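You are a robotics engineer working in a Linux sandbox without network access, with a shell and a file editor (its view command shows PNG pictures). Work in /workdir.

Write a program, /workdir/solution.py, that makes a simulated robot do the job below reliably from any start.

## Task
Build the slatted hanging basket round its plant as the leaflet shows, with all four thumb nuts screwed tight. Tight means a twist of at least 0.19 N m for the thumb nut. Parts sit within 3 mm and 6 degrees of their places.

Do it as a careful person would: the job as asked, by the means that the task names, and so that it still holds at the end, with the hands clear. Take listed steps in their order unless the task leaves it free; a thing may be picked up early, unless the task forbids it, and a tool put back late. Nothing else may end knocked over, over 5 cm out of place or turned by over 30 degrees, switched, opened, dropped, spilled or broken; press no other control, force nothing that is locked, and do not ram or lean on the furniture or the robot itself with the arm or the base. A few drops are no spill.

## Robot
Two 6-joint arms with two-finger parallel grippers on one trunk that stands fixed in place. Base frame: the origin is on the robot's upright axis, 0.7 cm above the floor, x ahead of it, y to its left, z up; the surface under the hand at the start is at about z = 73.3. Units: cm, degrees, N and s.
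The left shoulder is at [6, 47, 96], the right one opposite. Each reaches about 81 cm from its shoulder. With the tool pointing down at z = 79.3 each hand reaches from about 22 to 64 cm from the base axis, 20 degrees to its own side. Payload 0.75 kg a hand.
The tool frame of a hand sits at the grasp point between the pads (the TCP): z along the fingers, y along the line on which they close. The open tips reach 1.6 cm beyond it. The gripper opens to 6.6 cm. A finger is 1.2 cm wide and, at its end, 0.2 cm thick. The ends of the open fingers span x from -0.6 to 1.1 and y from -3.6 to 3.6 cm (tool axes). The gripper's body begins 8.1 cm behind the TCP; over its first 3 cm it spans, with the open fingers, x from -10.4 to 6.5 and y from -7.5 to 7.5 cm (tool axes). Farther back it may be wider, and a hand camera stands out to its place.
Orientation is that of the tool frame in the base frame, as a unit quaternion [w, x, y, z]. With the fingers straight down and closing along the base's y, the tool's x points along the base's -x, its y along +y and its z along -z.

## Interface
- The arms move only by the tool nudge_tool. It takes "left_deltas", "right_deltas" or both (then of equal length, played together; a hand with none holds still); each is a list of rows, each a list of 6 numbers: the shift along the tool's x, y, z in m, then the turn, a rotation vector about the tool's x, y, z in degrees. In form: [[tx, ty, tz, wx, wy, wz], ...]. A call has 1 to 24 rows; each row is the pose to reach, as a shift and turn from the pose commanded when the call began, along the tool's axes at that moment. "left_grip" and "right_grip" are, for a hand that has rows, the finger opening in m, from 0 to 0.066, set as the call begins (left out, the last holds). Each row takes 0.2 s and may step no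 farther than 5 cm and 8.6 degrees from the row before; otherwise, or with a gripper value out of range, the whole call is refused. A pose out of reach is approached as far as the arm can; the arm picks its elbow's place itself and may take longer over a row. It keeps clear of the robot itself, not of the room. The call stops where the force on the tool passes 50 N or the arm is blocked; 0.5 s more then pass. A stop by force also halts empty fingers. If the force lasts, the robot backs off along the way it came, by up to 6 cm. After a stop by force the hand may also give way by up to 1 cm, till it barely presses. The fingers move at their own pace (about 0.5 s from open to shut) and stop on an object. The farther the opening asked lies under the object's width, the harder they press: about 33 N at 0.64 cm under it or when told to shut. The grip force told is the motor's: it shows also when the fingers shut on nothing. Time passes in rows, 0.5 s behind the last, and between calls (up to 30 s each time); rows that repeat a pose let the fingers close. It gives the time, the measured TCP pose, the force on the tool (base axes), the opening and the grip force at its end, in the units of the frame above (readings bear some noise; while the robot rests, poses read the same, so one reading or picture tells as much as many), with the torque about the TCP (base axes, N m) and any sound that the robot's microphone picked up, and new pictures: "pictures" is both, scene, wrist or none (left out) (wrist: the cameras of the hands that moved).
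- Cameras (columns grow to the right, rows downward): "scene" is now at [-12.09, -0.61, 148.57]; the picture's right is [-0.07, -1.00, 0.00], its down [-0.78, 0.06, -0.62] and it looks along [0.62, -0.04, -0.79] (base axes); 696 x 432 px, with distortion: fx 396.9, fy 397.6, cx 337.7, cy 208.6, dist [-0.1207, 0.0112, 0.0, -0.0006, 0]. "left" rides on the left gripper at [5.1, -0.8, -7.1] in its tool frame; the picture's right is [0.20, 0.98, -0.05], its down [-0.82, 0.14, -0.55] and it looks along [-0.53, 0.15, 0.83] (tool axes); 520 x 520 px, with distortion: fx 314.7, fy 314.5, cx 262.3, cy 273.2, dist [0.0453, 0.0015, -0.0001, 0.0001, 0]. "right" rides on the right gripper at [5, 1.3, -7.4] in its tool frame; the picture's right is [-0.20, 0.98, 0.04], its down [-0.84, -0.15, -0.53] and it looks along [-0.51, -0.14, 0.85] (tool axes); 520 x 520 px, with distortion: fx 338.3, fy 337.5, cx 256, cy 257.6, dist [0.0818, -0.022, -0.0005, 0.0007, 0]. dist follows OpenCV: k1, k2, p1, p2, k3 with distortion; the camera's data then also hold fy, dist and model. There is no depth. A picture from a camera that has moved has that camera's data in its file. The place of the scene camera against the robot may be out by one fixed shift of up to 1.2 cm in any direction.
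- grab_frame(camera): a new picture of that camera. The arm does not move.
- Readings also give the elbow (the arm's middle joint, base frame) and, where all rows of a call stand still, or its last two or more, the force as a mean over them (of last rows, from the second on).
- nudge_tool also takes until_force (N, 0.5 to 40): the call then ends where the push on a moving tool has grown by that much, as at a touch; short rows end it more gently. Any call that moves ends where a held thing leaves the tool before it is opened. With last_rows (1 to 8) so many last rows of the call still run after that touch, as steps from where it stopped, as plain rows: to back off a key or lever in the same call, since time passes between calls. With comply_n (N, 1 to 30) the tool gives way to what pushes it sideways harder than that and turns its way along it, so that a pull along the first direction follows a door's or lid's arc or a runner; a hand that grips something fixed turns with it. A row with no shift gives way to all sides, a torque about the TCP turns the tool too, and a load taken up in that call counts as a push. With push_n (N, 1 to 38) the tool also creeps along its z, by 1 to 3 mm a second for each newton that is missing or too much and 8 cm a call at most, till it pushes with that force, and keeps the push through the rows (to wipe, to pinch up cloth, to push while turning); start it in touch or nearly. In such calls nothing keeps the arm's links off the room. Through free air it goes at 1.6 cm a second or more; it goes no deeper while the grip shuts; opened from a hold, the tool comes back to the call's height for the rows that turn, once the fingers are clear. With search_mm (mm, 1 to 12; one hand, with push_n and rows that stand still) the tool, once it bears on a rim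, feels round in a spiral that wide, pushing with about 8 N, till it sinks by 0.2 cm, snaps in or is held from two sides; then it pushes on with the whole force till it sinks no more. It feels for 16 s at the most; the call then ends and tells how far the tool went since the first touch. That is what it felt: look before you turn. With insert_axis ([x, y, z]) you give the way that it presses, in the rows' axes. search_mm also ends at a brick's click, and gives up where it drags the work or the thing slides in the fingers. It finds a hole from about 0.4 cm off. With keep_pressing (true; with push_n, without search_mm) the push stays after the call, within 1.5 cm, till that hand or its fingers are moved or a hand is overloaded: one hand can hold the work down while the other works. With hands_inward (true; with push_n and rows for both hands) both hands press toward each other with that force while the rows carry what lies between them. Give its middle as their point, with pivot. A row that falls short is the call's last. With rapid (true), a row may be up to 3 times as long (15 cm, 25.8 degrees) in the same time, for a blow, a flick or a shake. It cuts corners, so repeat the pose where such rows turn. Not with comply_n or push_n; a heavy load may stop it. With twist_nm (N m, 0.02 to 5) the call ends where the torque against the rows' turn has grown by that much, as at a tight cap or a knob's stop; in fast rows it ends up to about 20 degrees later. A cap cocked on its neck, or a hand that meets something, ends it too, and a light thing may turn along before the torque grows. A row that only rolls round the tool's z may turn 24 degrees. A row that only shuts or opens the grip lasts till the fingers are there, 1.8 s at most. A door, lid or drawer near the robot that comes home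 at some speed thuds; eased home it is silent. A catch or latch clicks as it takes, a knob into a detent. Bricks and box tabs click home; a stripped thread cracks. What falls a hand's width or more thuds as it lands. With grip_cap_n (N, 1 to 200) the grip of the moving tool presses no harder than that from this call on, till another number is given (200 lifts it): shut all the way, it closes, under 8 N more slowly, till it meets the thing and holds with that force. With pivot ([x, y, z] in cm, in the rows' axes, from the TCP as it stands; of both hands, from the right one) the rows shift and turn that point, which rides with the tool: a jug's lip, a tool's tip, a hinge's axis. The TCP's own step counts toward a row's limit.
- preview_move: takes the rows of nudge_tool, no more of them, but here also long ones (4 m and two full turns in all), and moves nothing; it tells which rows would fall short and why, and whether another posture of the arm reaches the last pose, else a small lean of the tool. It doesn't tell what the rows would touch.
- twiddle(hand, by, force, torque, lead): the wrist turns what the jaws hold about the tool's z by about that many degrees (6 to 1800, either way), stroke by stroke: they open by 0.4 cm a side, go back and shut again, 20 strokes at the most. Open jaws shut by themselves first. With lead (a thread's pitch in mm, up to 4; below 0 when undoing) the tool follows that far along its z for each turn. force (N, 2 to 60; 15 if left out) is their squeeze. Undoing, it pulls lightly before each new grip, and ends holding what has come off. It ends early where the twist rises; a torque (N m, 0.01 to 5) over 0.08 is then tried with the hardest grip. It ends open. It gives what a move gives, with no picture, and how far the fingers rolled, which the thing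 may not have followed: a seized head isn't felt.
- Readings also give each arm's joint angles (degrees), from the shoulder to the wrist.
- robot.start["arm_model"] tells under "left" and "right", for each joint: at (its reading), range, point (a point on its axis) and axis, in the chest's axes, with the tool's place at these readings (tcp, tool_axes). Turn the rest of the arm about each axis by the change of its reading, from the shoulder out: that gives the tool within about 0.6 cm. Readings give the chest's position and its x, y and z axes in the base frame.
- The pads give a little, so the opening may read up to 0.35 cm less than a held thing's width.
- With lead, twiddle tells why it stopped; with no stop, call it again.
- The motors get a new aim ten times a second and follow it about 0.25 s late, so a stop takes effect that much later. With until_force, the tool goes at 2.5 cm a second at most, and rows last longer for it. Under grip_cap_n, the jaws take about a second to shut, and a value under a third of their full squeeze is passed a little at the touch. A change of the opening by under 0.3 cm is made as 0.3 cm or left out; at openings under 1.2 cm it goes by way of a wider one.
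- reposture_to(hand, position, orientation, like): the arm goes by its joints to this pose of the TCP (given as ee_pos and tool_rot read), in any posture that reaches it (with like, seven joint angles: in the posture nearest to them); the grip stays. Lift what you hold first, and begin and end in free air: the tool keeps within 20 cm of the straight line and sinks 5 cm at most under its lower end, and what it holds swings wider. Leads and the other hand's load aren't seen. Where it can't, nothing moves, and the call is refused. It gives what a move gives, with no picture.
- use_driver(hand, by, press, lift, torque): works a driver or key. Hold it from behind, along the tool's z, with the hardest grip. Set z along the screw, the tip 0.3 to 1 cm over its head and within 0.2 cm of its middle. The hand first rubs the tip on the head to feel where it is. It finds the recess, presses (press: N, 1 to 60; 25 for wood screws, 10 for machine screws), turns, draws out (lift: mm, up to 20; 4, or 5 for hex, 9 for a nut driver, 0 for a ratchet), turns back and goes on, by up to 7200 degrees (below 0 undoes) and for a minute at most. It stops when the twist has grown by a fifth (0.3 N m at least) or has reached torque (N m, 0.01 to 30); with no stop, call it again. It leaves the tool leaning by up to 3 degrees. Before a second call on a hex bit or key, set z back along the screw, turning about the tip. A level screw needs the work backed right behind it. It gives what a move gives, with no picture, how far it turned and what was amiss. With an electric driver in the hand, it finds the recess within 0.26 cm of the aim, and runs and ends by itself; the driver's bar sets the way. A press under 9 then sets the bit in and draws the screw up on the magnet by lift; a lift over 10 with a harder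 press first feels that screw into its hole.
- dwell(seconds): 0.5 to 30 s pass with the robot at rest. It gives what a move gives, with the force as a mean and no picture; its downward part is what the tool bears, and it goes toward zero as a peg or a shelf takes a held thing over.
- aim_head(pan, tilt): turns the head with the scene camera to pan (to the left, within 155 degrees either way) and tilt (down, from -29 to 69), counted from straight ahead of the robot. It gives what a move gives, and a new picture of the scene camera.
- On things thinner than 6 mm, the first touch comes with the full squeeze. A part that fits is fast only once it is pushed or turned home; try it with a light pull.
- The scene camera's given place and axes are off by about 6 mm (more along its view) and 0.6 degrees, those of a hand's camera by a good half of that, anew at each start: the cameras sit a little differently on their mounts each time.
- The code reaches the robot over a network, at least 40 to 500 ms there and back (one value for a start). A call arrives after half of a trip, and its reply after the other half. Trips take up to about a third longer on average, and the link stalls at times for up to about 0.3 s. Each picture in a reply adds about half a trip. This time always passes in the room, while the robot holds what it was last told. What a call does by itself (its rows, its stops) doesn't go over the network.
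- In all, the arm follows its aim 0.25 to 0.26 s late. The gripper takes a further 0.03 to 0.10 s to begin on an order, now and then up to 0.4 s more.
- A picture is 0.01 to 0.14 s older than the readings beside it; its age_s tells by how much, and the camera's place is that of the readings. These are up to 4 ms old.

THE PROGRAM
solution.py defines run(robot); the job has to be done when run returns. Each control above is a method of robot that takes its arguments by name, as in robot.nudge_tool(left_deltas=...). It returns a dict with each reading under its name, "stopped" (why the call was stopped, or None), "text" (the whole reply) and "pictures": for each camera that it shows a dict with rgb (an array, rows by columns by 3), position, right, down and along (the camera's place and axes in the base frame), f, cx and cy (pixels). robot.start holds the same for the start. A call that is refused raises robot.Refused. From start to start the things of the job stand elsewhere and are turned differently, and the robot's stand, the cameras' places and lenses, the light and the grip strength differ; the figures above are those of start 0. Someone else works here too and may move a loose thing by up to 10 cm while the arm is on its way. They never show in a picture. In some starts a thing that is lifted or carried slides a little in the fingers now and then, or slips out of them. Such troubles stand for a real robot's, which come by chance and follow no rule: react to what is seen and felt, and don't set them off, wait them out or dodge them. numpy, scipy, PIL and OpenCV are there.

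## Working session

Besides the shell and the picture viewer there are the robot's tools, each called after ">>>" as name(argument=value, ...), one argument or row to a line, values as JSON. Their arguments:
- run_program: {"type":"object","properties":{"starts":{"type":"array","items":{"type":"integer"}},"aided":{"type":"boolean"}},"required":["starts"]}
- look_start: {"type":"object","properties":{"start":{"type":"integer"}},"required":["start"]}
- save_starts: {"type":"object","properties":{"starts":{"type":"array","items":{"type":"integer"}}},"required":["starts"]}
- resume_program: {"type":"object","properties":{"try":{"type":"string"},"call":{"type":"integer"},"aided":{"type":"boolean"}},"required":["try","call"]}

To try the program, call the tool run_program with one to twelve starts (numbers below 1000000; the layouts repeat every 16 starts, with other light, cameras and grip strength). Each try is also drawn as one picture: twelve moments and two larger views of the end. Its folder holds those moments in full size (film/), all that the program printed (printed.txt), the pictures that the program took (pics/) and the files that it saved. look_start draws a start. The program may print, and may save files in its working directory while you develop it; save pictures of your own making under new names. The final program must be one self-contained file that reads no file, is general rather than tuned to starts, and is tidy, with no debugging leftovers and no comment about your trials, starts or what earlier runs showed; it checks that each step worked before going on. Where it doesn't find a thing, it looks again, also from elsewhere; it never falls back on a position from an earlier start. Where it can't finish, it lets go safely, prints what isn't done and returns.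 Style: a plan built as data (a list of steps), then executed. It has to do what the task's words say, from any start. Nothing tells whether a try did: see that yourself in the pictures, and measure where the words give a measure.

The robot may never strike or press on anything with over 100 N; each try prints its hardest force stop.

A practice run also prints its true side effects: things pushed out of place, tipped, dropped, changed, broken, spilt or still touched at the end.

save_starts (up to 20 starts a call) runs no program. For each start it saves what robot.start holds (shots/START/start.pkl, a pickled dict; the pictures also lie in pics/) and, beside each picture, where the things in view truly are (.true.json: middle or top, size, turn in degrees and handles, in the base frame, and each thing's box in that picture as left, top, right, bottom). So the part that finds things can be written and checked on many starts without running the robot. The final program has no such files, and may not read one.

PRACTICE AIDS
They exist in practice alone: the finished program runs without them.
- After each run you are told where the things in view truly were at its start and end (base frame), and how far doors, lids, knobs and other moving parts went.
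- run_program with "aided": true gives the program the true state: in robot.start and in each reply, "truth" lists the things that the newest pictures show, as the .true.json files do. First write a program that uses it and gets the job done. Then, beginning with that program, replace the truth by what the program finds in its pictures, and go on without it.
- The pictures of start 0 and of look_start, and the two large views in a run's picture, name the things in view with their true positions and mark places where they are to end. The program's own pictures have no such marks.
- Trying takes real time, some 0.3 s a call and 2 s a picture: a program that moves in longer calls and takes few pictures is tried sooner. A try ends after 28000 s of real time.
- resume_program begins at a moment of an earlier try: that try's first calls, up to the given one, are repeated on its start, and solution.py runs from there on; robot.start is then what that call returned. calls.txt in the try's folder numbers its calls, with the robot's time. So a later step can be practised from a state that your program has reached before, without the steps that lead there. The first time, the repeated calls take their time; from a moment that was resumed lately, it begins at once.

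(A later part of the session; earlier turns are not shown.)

View /workdir/tmp/m0.jpg

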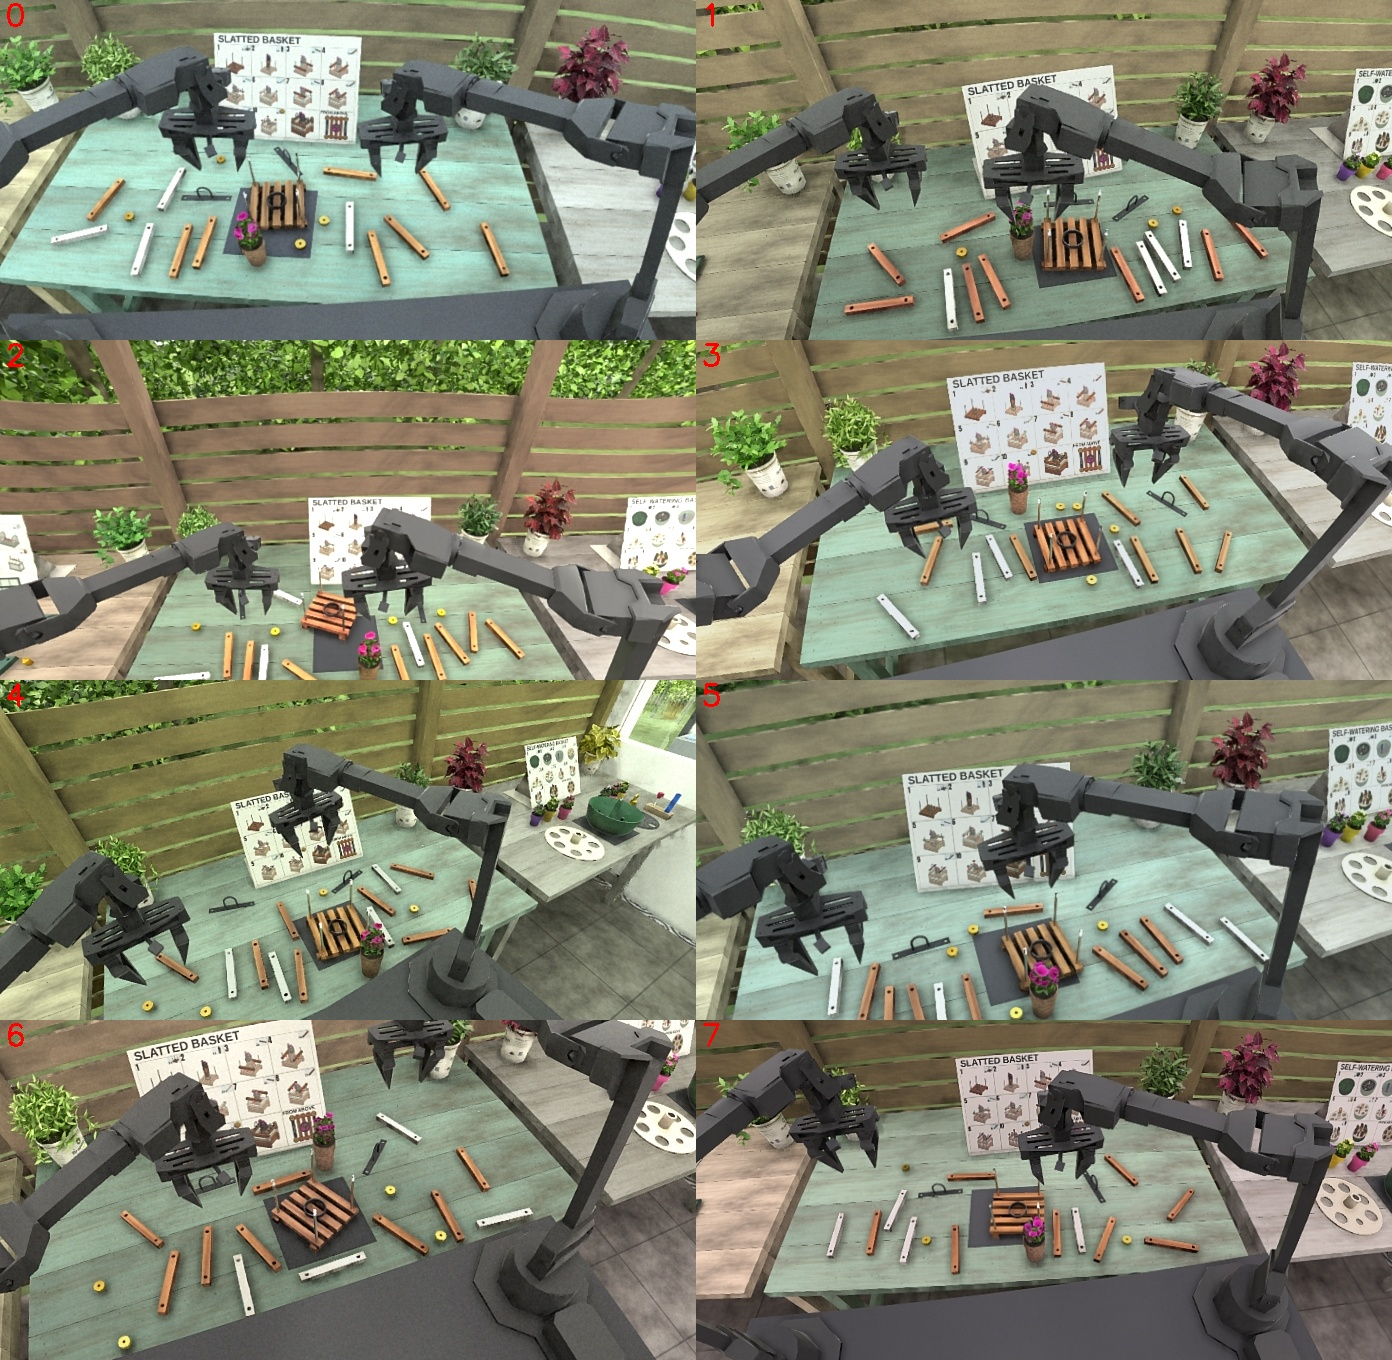

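View /workdir/tmp/m1.jpg

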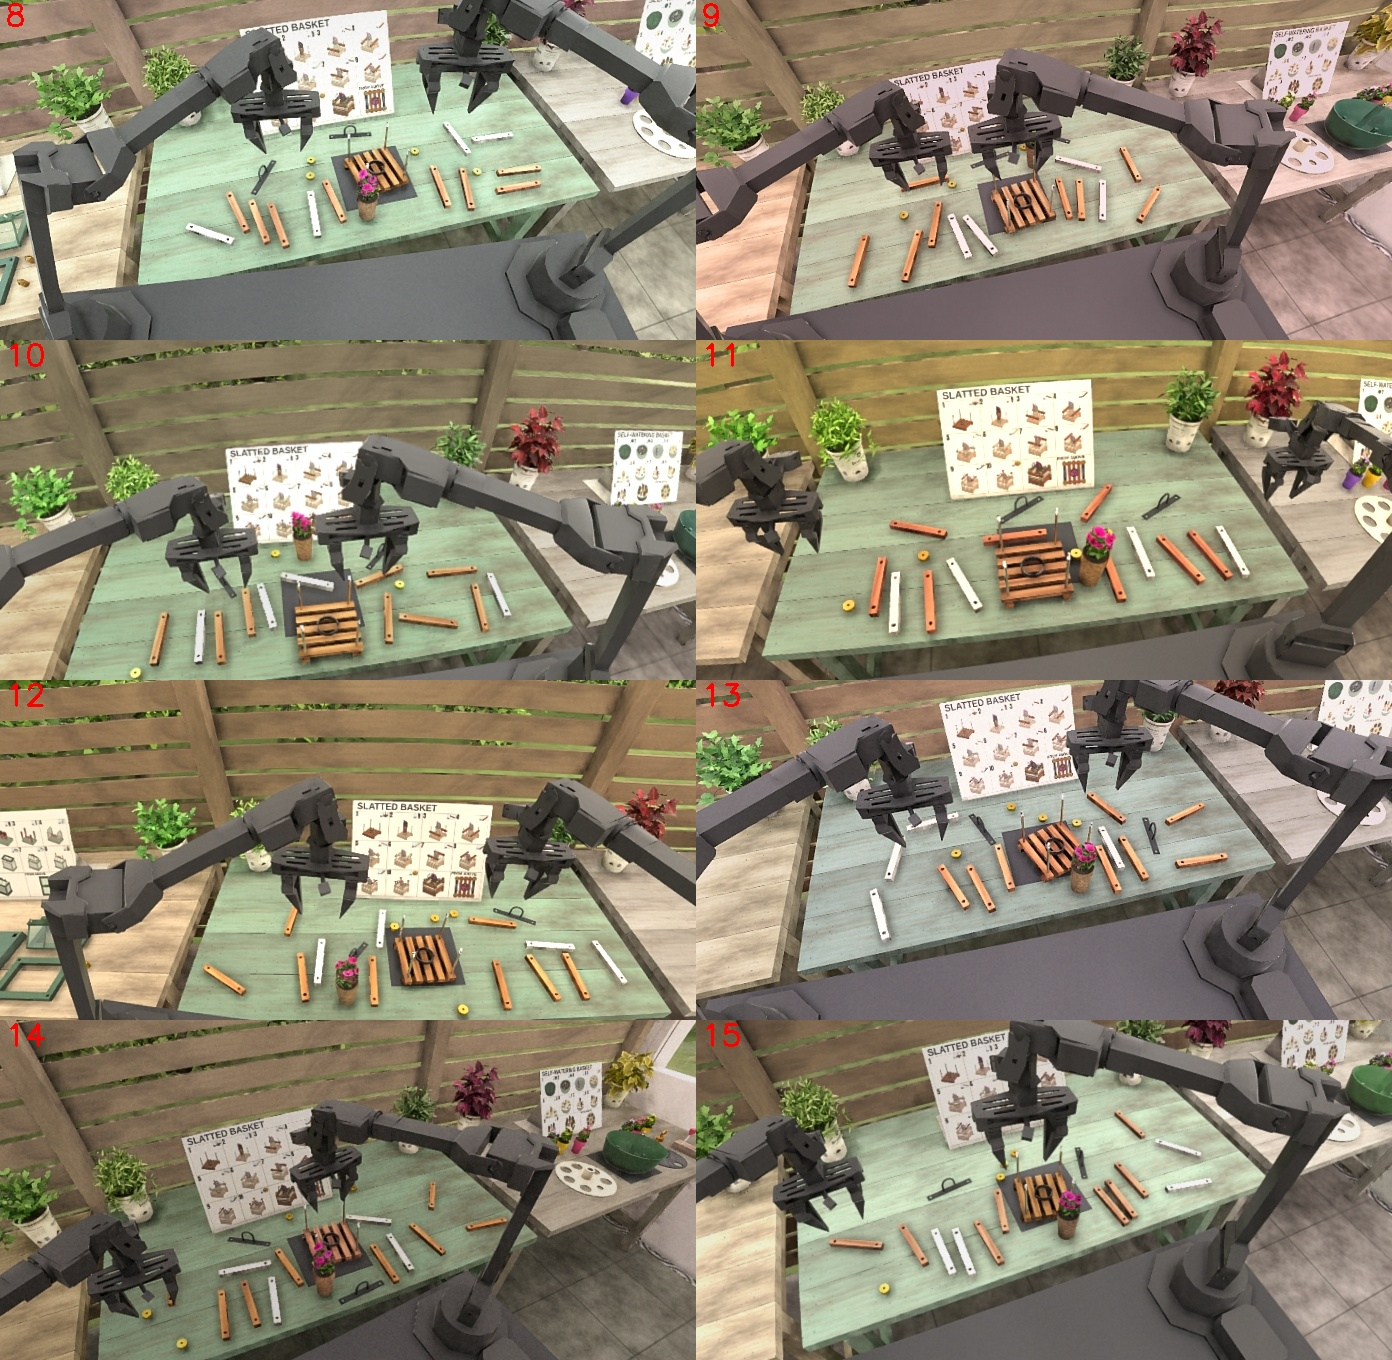

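```bash
cd /workdir; cat > geo.py <<'EOF'
import numpy as np, cv2, pickle, json
from scipy.spatial.transform import Rotation as Rot
def K(p): return np.array([[p['f'],0,p['cx']],[0,p.get('fy',p['f']),p['cy']],[0,0,1.]])
def RC(p): return np.array([p['right'],p['down'],p['along']],float).T
def rays(p,uv):
    n=cv2.undistortPoints(np.array(uv,float).reshape(-1,1,2),K(p),np.array(p['dist'],float)).reshape(-1,2)
    return np.c_[n,np.ones(len(n))]@RC(p).T
def onz(p,uv,z):
    r=rays(p,uv); o=np.array(p['position'])
    return o+r*((z-o[2])/r[:,2])[:,None]
def proj(p,X):
    c=(np.array(X,float).reshape(-1,3)-np.array(p['position']))@RC(p)
    return cv2.projectPoints(c,np.zeros(3),np.zeros(3),K(p),np.array(p['dist'],float))[0].reshape(-1,2)
def start(s): return pickle.load(open(f'/workdir/shots/{s}/start.pkl','rb'))
def truth(s): return json.load(open(f'/workdir/shots/{s}/pics/000_scene.true.json'))['things']
EOF
python3 -c "
from geo import *
p=start(0)['pictures']['scene']
print(onz(p,[[222,141],[356,143],[324,220],[300,244],[129,216],[220,159]],73.5))
for s in range(16):
    t=truth(s)
    b=t[0]['centre']
    dl=lambda c:np.hypot(c[0]-6,c[1]-47); dr=lambda c:np.hypot(c[0]-6,c[1]+47)
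    print(s,'basket L %.0f R %.0f'%(dl(b),dr(b)),' '.join('%s%.0f/%.0f'%(x['name'][0],dl(x['centre']),dr(x['centre'])) for x in t[1:]), set(x['tilt'] for x in t[2:]), set(round(x['foot_top_z'][1]-x['foot_top_z'][0],1) for x in t[2:]))
"

```

```text
[[ 73.2387681   26.05686054  73.5       ]
 [ 69.48021794 -11.48666718  73.5       ]
 [ 43.60641828  -1.32608689  73.5       ]
 [ 37.27721291   4.40301104  73.5       ]
 [ 48.09571614  46.44322257  73.5       ]
 [ 66.01465623  25.75546371  73.5       ]]
0 basket L 56 R 71 p43/67 b39/81 b76/65 b74/42 b65/44 w32/94 w64/53 w51/98 w38/112 b48/113 b34/85 b90/28 b89/49 h50/89 h70/80 {0} {1.5, 4.4}
1 basket L 75 R 48 p63/57 b60/74 b81/33 b47/62 b52/59 w93/33 w88/31 w42/66 w101/35 b41/87 b106/31 b30/82 b120/41 h86/61 h98/51 {0} {1.8, 5.2}
2 basket L 68 R 69 p61/47 b39/87 b71/40 b98/39 b47/62 w79/43 w40/74 w66/88 w28/95 b39/79 b89/37 b81/36 b105/35 h59/98 h92/54 {0} {1.6, 4.9}
3 basket L 85 R 44 p87/63 b106/49 b128/56 b74/50 b97/31 w63/55 w70/55 w44/69 w93/31 b68/77 b109/32 b60/69 b117/34 h78/66 h118/50 {0} {1.5, 4.5}
4 basket L 91 R 35 p86/21 b108/39 b74/37 b87/51 b106/21 w70/43 w100/29 w65/56 w119/47 b71/49 b128/50 b63/72 b131/41 h88/70 h112/52 {0} {1.7, 5.0}
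5 basket L 78 R 42 p70/36 b103/31 b85/57 b50/60 b89/28 w53/55 w120/33 w48/81 w112/35 b46/66 b97/28 b49/73 b59/50 h64/68 h104/49 {0} {1.6, 4.7}
6 basket L 73 R 46 p87/54 b59/54 b111/37 b76/58 b42/70 w51/54 w109/54 w106/22 w67/37 b83/27 b95/25 b51/64 b52/81 h67/73 h97/48 {0} {1.5, 4.5}
7 basket L 62 R 58 p58/49 b39/93 b66/47 b91/23 b76/35 w39/82 w71/42 w38/103 w47/91 b43/69 b96/52 b65/79 b102/35 h57/83 h86/51 {0} {1.5, 4.5}
8 basket L 75 R 52 p65/46 b60/55 b87/38 b45/65 b112/39 w104/52 w33/81 w54/58 w114/52 b43/70 b107/33 b93/34 b42/77 h55/77 h82/69 {0} {1.5, 4.5}
9 basket L 70 R 50 p86/59 b109/46 b38/72 b49/70 b85/39 w54/56 w90/34 w95/51 w50/61 b30/87 b102/29 b61/82 b81/42 h79/71 h101/68 {0} {1.7, 5.0}
10 basket L 60 R 51 p74/73 b50/72 b75/41 b83/33 b82/52 w38/80 w105/35 w54/69 w66/65 b40/75 b100/45 b33/90 b97/31 h55/85 h89/59 {0, 1} {1.5, 4.7, 1.8}
11 basket L 65 R 54 p75/42 b70/65 b97/35 b61/88 b80/40 w52/67 w90/41 w39/80 w111/36 b44/72 b95/61 b42/86 b104/35 h80/71 h108/54 {0} {1.7, 5.1}
12 basket L 72 R 49 p49/57 b57/54 b27/89 b88/34 b101/35 w110/46 w69/65 w48/69 w124/47 b42/70 b100/54 b55/87 b110/37 h56/63 h109/58 {0} {1.6, 4.6}
13 basket L 76 R 50 p74/38 b63/58 b84/36 b101/55 b92/35 w35/82 w67/86 w52/88 w90/41 b50/67 b109/31 b54/60 b118/49 h71/73 h103/41 {0} {1.7, 5.0}
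14 basket L 95 R 44 p81/35 b116/36 b99/29 b66/52 b81/48 w111/47 w105/31 w75/58 w70/46 b60/57 b135/57 b64/76 b136/47 h85/65 h87/26 {0} {1.6, 4.7}
15 basket L 86 R 44 p83/33 b109/39 b97/32 b57/65 b101/33 w120/38 w59/57 w61/52 w130/53 b77/50 b67/48 b52/80 b129/63 h76/67 h105/50 {0} {1.6, 4.4}
```

```bash
cd /workdir; cat > solution.py <<'EOF'
import numpy as np, cv2, pickle, os, time, sys
from scipy.spatial.transform import Rotation as Rot

def quat(q): return Rot.from_quat([q[1],q[2],q[3],q[0]]).as_matrix()
def down(yaw, tilt=0, tdir=0):
    R=Rot.from_euler('z',yaw,degrees=True).as_matrix()@np.diag([-1.,1,-1])
    ax=np.array([np.sin(np.radians(tdir)),-np.cos(np.radians(tdir)),0])
    return Rot.from_rotvec(ax*np.radians(tilt)).as_matrix()@R
LOG=[]
class Arm:
    def __init__(s,robot,h):
        s.r=robot;s.h=h
        s.p=np.array(robot.start[h+'_ee_pos']);s.R=quat(robot.start[h+'_tool_rot'])
    def go(s,p,R=None,grip=None,pic=None,**k):
        R=s.R if R is None else R
        p=np.array(p,float)
        d=s.R.T@(p-s.p); w=np.degrees(Rot.from_matrix(s.R.T@R).as_rotvec())
        n=int(max(1,np.ceil(np.linalg.norm(d)/4),np.ceil(np.linalg.norm(w)/8)))
        rows=[list(map(float,np.r_[d/100,w]*(i+1)/n)) for i in range(n)]
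        a={s.h+'_deltas':rows}
        if grip is not None:a[s.h+'_grip']=grip/100
        if pic:a['pictures']=pic
        t=time.time()
        o=s.r.nudge_tool(**a,**k)
        s.p=p;s.R=R
        e=np.array(o[s.h+'_ee_pos'])-p
        er=np.degrees(Rot.from_matrix(quat(o[s.h+'_tool_rot'])@R.T).as_rotvec())
        print(s.h,p,'err',e.round(2),er.round(2),o['stopped'],o['clock'],o[s.h+'_force'],o[s.h+'_joint angles'],'%.1fs'%(time.time()-t))
        LOG.append(o)
        return o
def run(robot):
    print(os.getcwd(),os.listdir('.'),os.path.exists('/workdir/geo.py'),os.cpu_count(),sys.version)
    print([a for a in dir(robot) if not a.startswith('_')])
    L=Arm(robot,'left');R=Arm(robot,'right')
    R.go([30,-40,100])
    o=L.go([52,14,98],down(-5,70,-5),pic='wrist')
    print(o['text'])
    L.go([60,16,92],down(-5,90,-5),pic='wrist')
    L.go([60,2,92],down(-5,90,-5),pic='both')
    L.go([48,14,100],down(0),pic='wrist')
    L.go([48,10,90],down(0),pic='wrist')
    L.go([52,28,90],down(0))
    L.go([52,28,82],down(0),pic='wrist')
    L.go([52,28,82],down(-90),pic='wrist')
    L.go([48,46.5,78],down(0),pic='wrist')
    L.go([37.7,41.1,78],down(0),pic='wrist')
    L.go([37.7,41.1,79],down(0),grip=1.7,pic='wrist')
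    L.go([37.7,41.1,79.5],down(0),grip=0,pic='wrist')
    L.go([25,50,105],down(0),grip=6.6,pic='both')
    o=robot.aim_head(pan=5,tilt=38); print(o['text']); LOG.append(o)
    o=robot.preview_move(left_deltas=[[-0.6,0,0,0,0,0]]); print(o)
    o=robot.grab_frame(camera='left'); print(o.keys(),o['text'])
    pickle.dump(LOG,open('log.pkl','wb'))
EOF
```

```text
(no output)
```

>>> run_program(
  starts=[0],
  aided=true,
)

```text
start 0: the program ran to its end; ended at 31 s after 17 calls; force stops 0; side effects: none; picture: runs/003_start0/film.png
truly, at the start (base frame, cm): slatted basket floor middle [48.2, 10.2, 79.8], turned -89.0 degrees; potted calibrachoa middle [33.5, 14.4, 81.3], turned 159.0 degrees; brown slat middle [39.0, 26.7, 74.0], turned -9.0 degrees; brown slat middle [58.1, -8.2, 74.0], turned -104.0 degrees; brown slat middle [37.6, -19.4, 74.0], turned 33.0 degrees; brown slat middle [32.4, -12.4, 74.0], turned -172.0 degrees; white slat middle [37.7, 41.1, 74.0], turned -3.0 degrees; white slat middle [41.2, -6.8, 74.0], turned 175.0 degrees; white slat middle [56.0, 37.8, 74.0], turned -13.0 degrees; white slat middle [42.5, 58.4, 74.0], turned 103.0 degrees; brown slat middle [53.7, 55.0, 74.0], turned -21.0 degrees; brown slat middle [36.9, 31.9, 74.0], turned -6.0 degrees; brown slat middle [32.8, -39.2, 74.0], turned -176.0 degrees; brown slat middle [51.6, -29.1, 74.0], turned 17.0 degrees; hanger strap middle [52.8, 28.6, 75.5], turned -95.0 degrees; hanger strap middle [64.5, 8.1, 75.5], turned 32.0 degrees
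truly, at the end (base frame, cm): slatted basket floor middle [48.2, 10.2, 79.8], turned -89.0 degrees; potted calibrachoa middle [33.5, 14.4, 81.3], turned 159.0 degrees; brown slat middle [39.0, 26.7, 74.0], turned -9.0 degrees; brown slat middle [58.1, -8.2, 74.0], turned -104.0 degrees; brown slat middle [37.6, -19.4, 74.0], turned 33.0 degrees; brown slat middle [32.4, -12.4, 74.0], turned -172.0 degrees; white slat middle [37.7, 41.1, 74.0], turned -3.0 degrees; white slat middle [41.2, -6.8, 74.0], turned 175.0 degrees; white slat middle [56.0, 37.8, 74.0], turned -13.0 degrees; white slat middle [42.5, 58.4, 74.0], turned 103.0 degrees; brown slat middle [53.7, 55.0, 74.0], turned -21.0 degrees; brown slat middle [36.9, 31.9, 74.0], turned -6.0 degrees; brown slat middle [32.8, -39.2, 74.0], turned -176.0 degrees; brown slat middle [51.6, -29.1, 74.0], turned 17.0 degrees; hanger strap middle [52.8, 28.6, 75.5], turned -95.0 degrees; hanger strap middle [64.5, 8.1, 75.5], turned 32.0 degrees
 is stretched; short by 26.1 cm and 0.0 degrees; no clear posture reaches the last pose from here)', 'left hand would fall short': 'row 1 (row 1: the arm is stretched; short by 26.1 cm and 0.0 degrees; no clear posture reaches the last pose from here)', 'truth': [{'name': 'slatted basket floor', 'centre': [48.2, 10.2, 79.8], 'size': [13.9, 13.9, 12.7], 'yaw': -89.0, 'tilt': 0, 'foot_top_z': [73.5, 86.2]}, {'name': 'potted calibrachoa', 'centre': [33.5, 14.4, 81.3], 'size': [5.2, 5.2, 15.8], 'yaw': 159.0, 'tilt': 4, 'foot_top_z': [73.2, 89.4]}, {'name': 'brown slat', 'centre': [39.0, 26.7, 74.0], 'size': [13.9, 1.7, 1.5], 'yaw': -9.0, 'tilt': 0, 'foot_top_z': [73.3, 74.8]}, {'name': 'brown slat', 'centre': [58.1, -8.2, 74.0], 'size': [13.9, 1.7, 1.5], 'yaw': -104.0, 'tilt':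 0, 'foot_top_z': [73.3, 74.8]}, {'name': 'brown slat', 'centre': [37.6, -19.4, 74.0], 'size': [13.9, 1.7, 1.5], 'yaw': 33.0, 'tilt': 0, 'foot_top_z': [73.3, 74.8]}, {'name': 'brown slat', 'centre': [32.4, -12.4, 74.0], 'size': [13.9, 1.7, 1.5], 'yaw': -172.0, 'tilt': 0, 'foot_top_z': [73.3, 74.8]}, {'name': 'white slat', 'centre': [37.7, 41.1, 74.0], 'size': [13.9, 1.7, 1.5], 'yaw': -3.0, 'tilt': 0, 'foot_top_z': [73.3, 74.8]}, {'name': 'white slat', 'centre': [41.2, -6.8, 74.0], 'size': [13.9, 1.7, 1.5], 'yaw': 175.0, 'tilt': 0, 'foot_top_z': [73.3, 74.8]}, {'name': 'white slat', 'centre': [56.0, 37.8, 74.0], 'size': [13.9, 1.7, 1.5], 'yaw': -13.0, 'tilt': 0, 'foot_top_z': [73.3, 74.8]}, {'name': 'white slat', 'centre': [42.5, 58.4, 74.0], 'size': [13.9, 1.7, 1.5], 'yaw': 103.0, 'tilt': 0, 'foot_top_z': [73.3, 74.8]}, {'name': 'brown slat', 'centre': [53.7, 55.0, 74.0], 'size': [13.9, 1.7, 1.5], 'yaw': -21.0, 'tilt': 0, 'foot_top_z': [73.3, 74.8]}, {'name': 'brown slat', 'centre': [36.9, 31.9, 74.0], 'size': [13.9, 1.7, 1.5], 'yaw': -6.0, 'tilt': 0, 'foot_top_z': [73.3, 74.8]}, {'name': 'brown slat', 'centre': [32.8, -39.2, 74.0], 'size': [13.9, 1.7, 1.5], 'yaw': -176.0, 'tilt': 0, 'foot_top_z': [73.3, 74.8]}, {'name': 'brown slat', 'centre': [51.6, -29.1, 74.0], 'size': [13.9, 1.7, 1.5], 'yaw': 17.0, 'tilt': 0, 'foot_top_z': [73.3, 74.8]}, {'name': 'hanger strap', 'centre': [52.8, 28.6, 75.5], 'size': [13.0, 1.7, 4.4], 'yaw': -95.0, 'tilt': 0, 'foot_top_z': [73.3, 77.7]}, {'name': 'hanger strap', 'centre': [64.5, 8.1, 75.5], 'size': [13.0, 1.7, 4.4], 'yaw': 32.0, 'tilt': 0, 'foot_top_z': [73.3, 77.7]}], 'pictures': {}}
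dict_keys(['stopped', 'text', 'taken', 'truth', 'pictures']) taken
```

```bash
cd /workdir; ls runs/003_start0 runs/003_start0/pics; cut -c1-330 runs/003_start0/printed.txt | head -70; cat runs/003_start0/calls.txt | cut -c1-200 | head -5
```

```text
runs/003_start0:
calls.txt
film
film.png
log.pkl
pics
printed.txt
solution.py

runs/003_start0/pics:
000_left.json
000_left.png
000_right.json
000_right.png
000_scene.json
000_scene.png
002_left.json
002_left.png
003_left.json
003_left.png
005_left.json
005_left.png
005_scene.json
005_scene.png
006_left.json
006_left.png
007_left.json
007_left.png
010_left.json
010_left.png
011_left.json
011_left.png
012_left.json
012_left.png
014_left.json
014_left.png
015_left.json
015_left.png
016_left.json
016_left.png
017_left.json
017_left.png
017_scene.json
017_scene.png
018_scene.json
018_scene.png
020_left.json
020_left.png
/workdir/runs/003_start0 ['.link', 'solution.py', 'printed.txt', 'pics'] True 2 3.13.15 (main, Aug  5 2026, 12:25:43) [GCC 15.3.0]
['Refused', 'start']
right [ 30. -40. 100.] err [ 0.23  0.11 -0.24] [ 0.57 -0.11  0.23] None 2.1 [5.8, 1.5, 0.5] [16.2, -18.5, 0.0, 121.2, 0.3, 77.8, 15.8] 0.9s
left [52. 14. 98.] err [-0.05  0.02  0.98] [-0.97 -0.07 -0.01] None 4.6 [1.1, -1.8, 2.1] [48.9, 20.7, 0.0, 101.9, -97.1, 40.7, 118.2] 1.6s
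clock: 4.6
left_ee_pos: [51.95, 14.02, 98.98]
left_tool_rot: [0.574, 0.031, 0.818, -0.032]
left_force: [1.1, -1.8, 2.1]
left_ft_torque: [-0.01, 0.08, -0.08]
left_finger_gap: 6.59
left_gripper_force: 0.0
left_joint angles: [48.9, 20.7, 0.0, 101.9, -97.1, 40.7, 118.2]
left_elbow: [16.58, 34.79, 122.01]
right_ee_pos: [30.15, -39.97, 99.8]
right_tool_rot: [-0.004, -0.002, 1.0, 0.001]
right_force: [4.7, 2.5, 0.6]
right_ft_torque: [0.02, -0.18, 0.0]
right_finger_gap: 6.59
right_gripper_force: 0.0
right_joint angles: [16.0, -18.7, 0.0, 121.3, 0.3, 77.9, 15.7]
right_elbow: [2.21, -48.1, 126.29]
left joints allow a turn about the tool's z of: [290.0, -50.0]
chest position: [-0.03, 0.0, 96.0]
chest axes: [[1.0, 0.0, 0.0], [0.0, 1.0, 0.0], [0.0, 0.0, 1.0]]
head pan, tilt: [-4.1, 51.8]
left [60. 16. 92.] err [-0.41  0.08  0.47] [-0.29  0.82 -0.19] None 6.0 [-3.3, 1.8, 2.1] [40.8, 40.9, 0.0, 96.3, -135.3, 55.8, 151.8] 1.3s
left [60.  2. 92.] err [0.21 0.23 0.43] [ 0.07 -0.25  0.06] None 7.7 [-4.8, 6.4, 1.9] [51.4, 58.4, 0.0, 60.1, -114.5, 52.8, 126.7] 1.6s
left [ 48.  14. 100.] err [-0.16 -0.15  0.58] [-0.23 -0.8  -0.11] None 11.1 [-6.9, 5.9, -2.6] [38.5, 39.1, 0.0, 41.2, -0.3, 98.9, 38.3] 1.8s
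left [48. 10. 90.] err [-0.03 -0.01  1.16] [-0.34 -0.46 -0.23] None 12.5 [0.3, 0.3, 0.8] [41.4, 46.1, 0.0, 46.5, 0.0, 86.8, 41.2] 1.0s
left [52. 28. 90.] err [-0.21 -0.33 -1.19] [ 0.34  1.6  -0.23] None 14.3 [8.0, -2.7, -0.5] [22.8, 33.8, 0.0, 73.4, 0.2, 74.5, 22.5] 0.8s
left [52. 28. 82.] err [ 0.01 -0.27  0.97] [-0.57 -0.57 -0.23] None 15.5 [0.0, 0.2, 0.7] [22.6, 37.0, 0.0, 79.7, 0.3, 62.6, 22.2] 1.0s
left [52. 28. 82.] err [ 0.   -0.14  0.51] [-0.41 -0.24  0.16] None 18.7 [-2.4, 1.1, 0.6] [22.5, 37.6, 0.0, 79.5, 0.3, 62.6, -67.5] 1.7s
left [48.  46.5 78. ] err [-0.22 -0.57 -1.19] [-0.57  1.6  -0.92] None 21.9 [5.5, -0.3, -1.7] [1.1, 32.7, 0.0, 102.5, 0.9, 46.5, -0.4] 1.8s
left [37.7 41.1 78. ] err [ 0.11 -0.16 -0.74] [-0.34  1.15 -0.11] None 23.4 [3.7, 0.1, -2.4] [10.4, 20.3, 0.0, 125.6, 1.1, 35.3, 9.3] 1.1s
left [37.7 41.1 79. ] err [ 0.06 -0.36 -0.67] [-0.57  0.8   0.  ] None 24.9 [4.3, -0.2, -3.1] [10.7, 18.3, 0.0, 125.9, 1.2, 36.5, 9.6] 1.0s
left [37.7 41.1 79.5] err [-0.05 -0.28 -0.73] [-0.34  1.03  0.  ] None 26.1 [3.0, -1.2, -3.0] [10.7, 17.5, 0.0, 125.9, 1.1, 37.6, 9.8] 0.9s
left [ 25.  50. 105.] err [-0.01 -0.15 -0.61] [-1.15  0.69  0.  ] None 28.7 [0.5, -0.6, -2.6] [-9.6, -31.3, 0.0, 122.0, 1.0, 90.2, -9.7] 1.8s
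clock: 30.3
left_ee_pos: [24.99, 49.86, 104.41]
left_tool_rot: [-0.006, 0.0, 1.0, -0.01]
left_force: [-0.2, -0.1, -2.7]
left_ft_torque: [-0.03, -0.1, 0.0]
left_finger_gap: 6.56
left_gripper_force: 0.1
left_joint angles: [-9.6, -31.3, 0.0, 121.9, 1.0, 90.2, -9.7]
left_elbow: [-4.3, 45.19, 124.69]
right_ee_pos: [30.13, -39.99, 99.81]
right_tool_rot: [-0.004, -0.001, 1.0, 0.002]
right_force: [4.7, 1.8, -0.1]
right_ft_torque: [-0.02, -0.13, -0.03]
right_finger_gap: 6.59
right_gripper_force: 0.2
right_joint angles: [16.0, -18.7, 0.0, 121.3, 0.3, 78.0, 15.7]
right_elbow: [2.21, -48.1, 126.29]
chest position: [-0.03, 0.0, 96.0]
chest axes: [[1.0, 0.0, 0.0], [0.0, 1.0, 0.0], [0.0, 0.0, 1.0]]
head pan, tilt: [5.0, 38.1]
{'stopped': None, 'text': 'left hand would fall short: row 1 (row 1: the arm is stretched; short by 26.1 cm and 0.0 degrees; no clear posture reaches the last pose from here)', 'left hand would fall short': 'row 1 (row 1: the arm is stretched; short by 26.1 cm and 0.0 degrees; no clear posture reaches the last pose from here)', 
dict_keys(['stopped', 'text', 'taken', 'truth', 'pictures']) taken
1 2.1 s nudge_tool
2 4.6 s nudge_tool
3 6.0 s nudge_tool
4 7.7 s nudge_tool
5 11.1 s nudge_tool
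```

View /workdir/runs/003_start0/film.png

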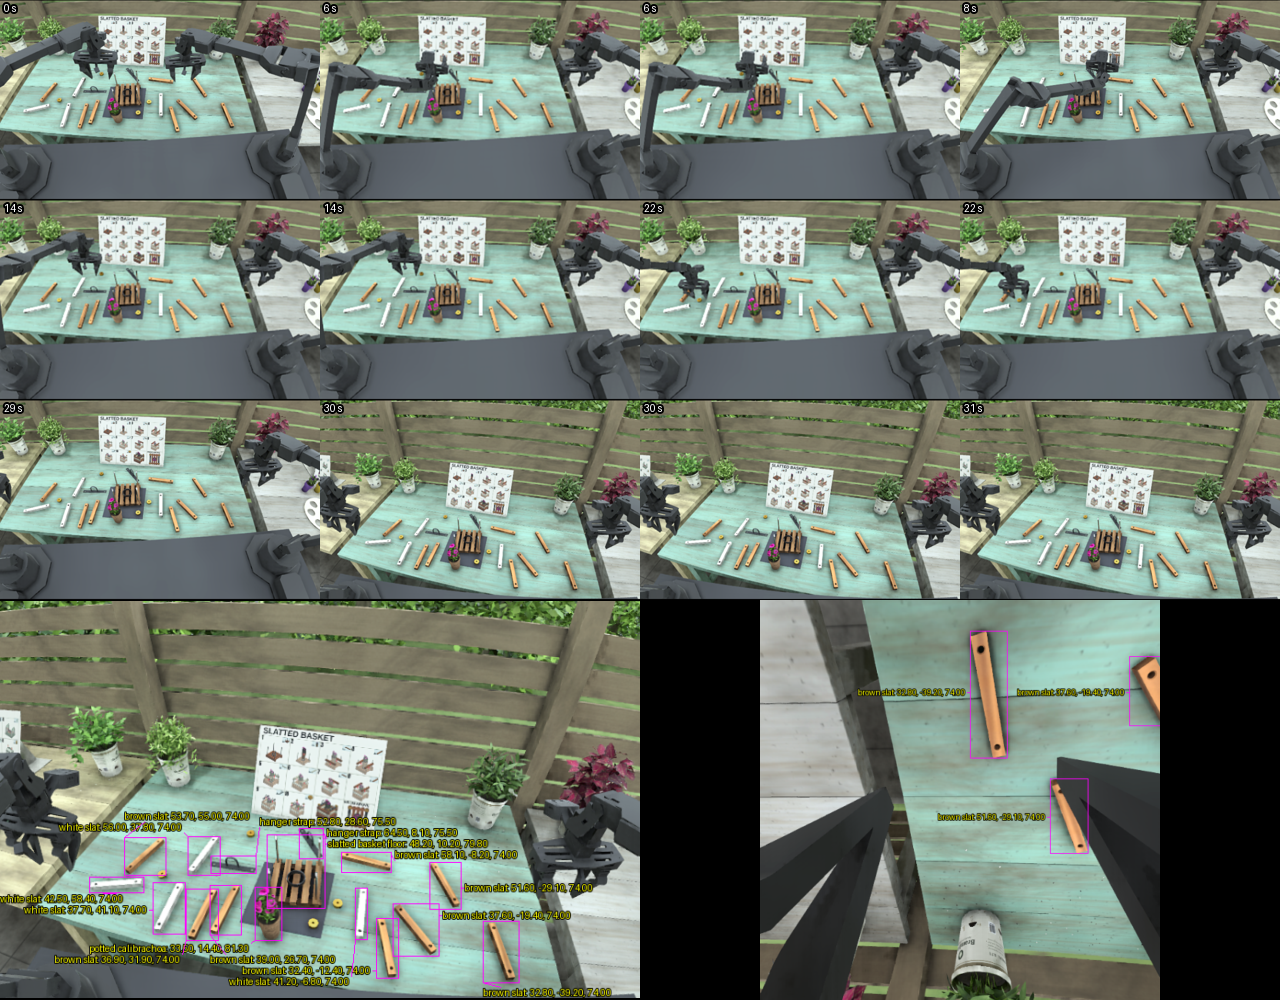

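```bash
cd /workdir; cat > mont.py <<'EOF'
import sys,cv2,numpy as np,os
def mont(files,out,cols=3,rot=False,scale=1):
    ims=[]
    for f in files:
        im=cv2.imread(f) if isinstance(f,str) else f
        if rot: im=im[::-1,::-1].copy()
        if scale!=1: im=cv2.resize(im,None,fx=scale,fy=scale,interpolation=cv2.INTER_AREA if scale<1 else cv2.INTER_CUBIC)
        if isinstance(f,str): cv2.putText(im,os.path.basename(f)[:-4],(3,14),0,.5,(0,0,255),1)
        ims.append(im)
    h=max(i.shape[0] for i in ims);w=max(i.shape[1] for i in ims)
    ims=[np.pad(i,((0,h-i.shape[0]),(0,w-i.shape[1]),(0,0))) for i in ims]
    while len(ims)%cols: ims.append(0*ims[0])
    cv2.imwrite(out,np.vstack([np.hstack(ims[i:i+cols]) for i in range(0,len(ims),cols)]))
if __name__=='__main__':
    mont(sys.argv[4:],'/workdir/tmp/m.jpg',int(sys.argv[1]),sys.argv[2]=='r',float(sys.argv[3]))
EOF
cd runs/003_start0/pics; python3 /workdir/mont.py 3 r 1 00[23567]_left.png 01[01245]_left.png 016_left.png
```

```text
(no output)
```

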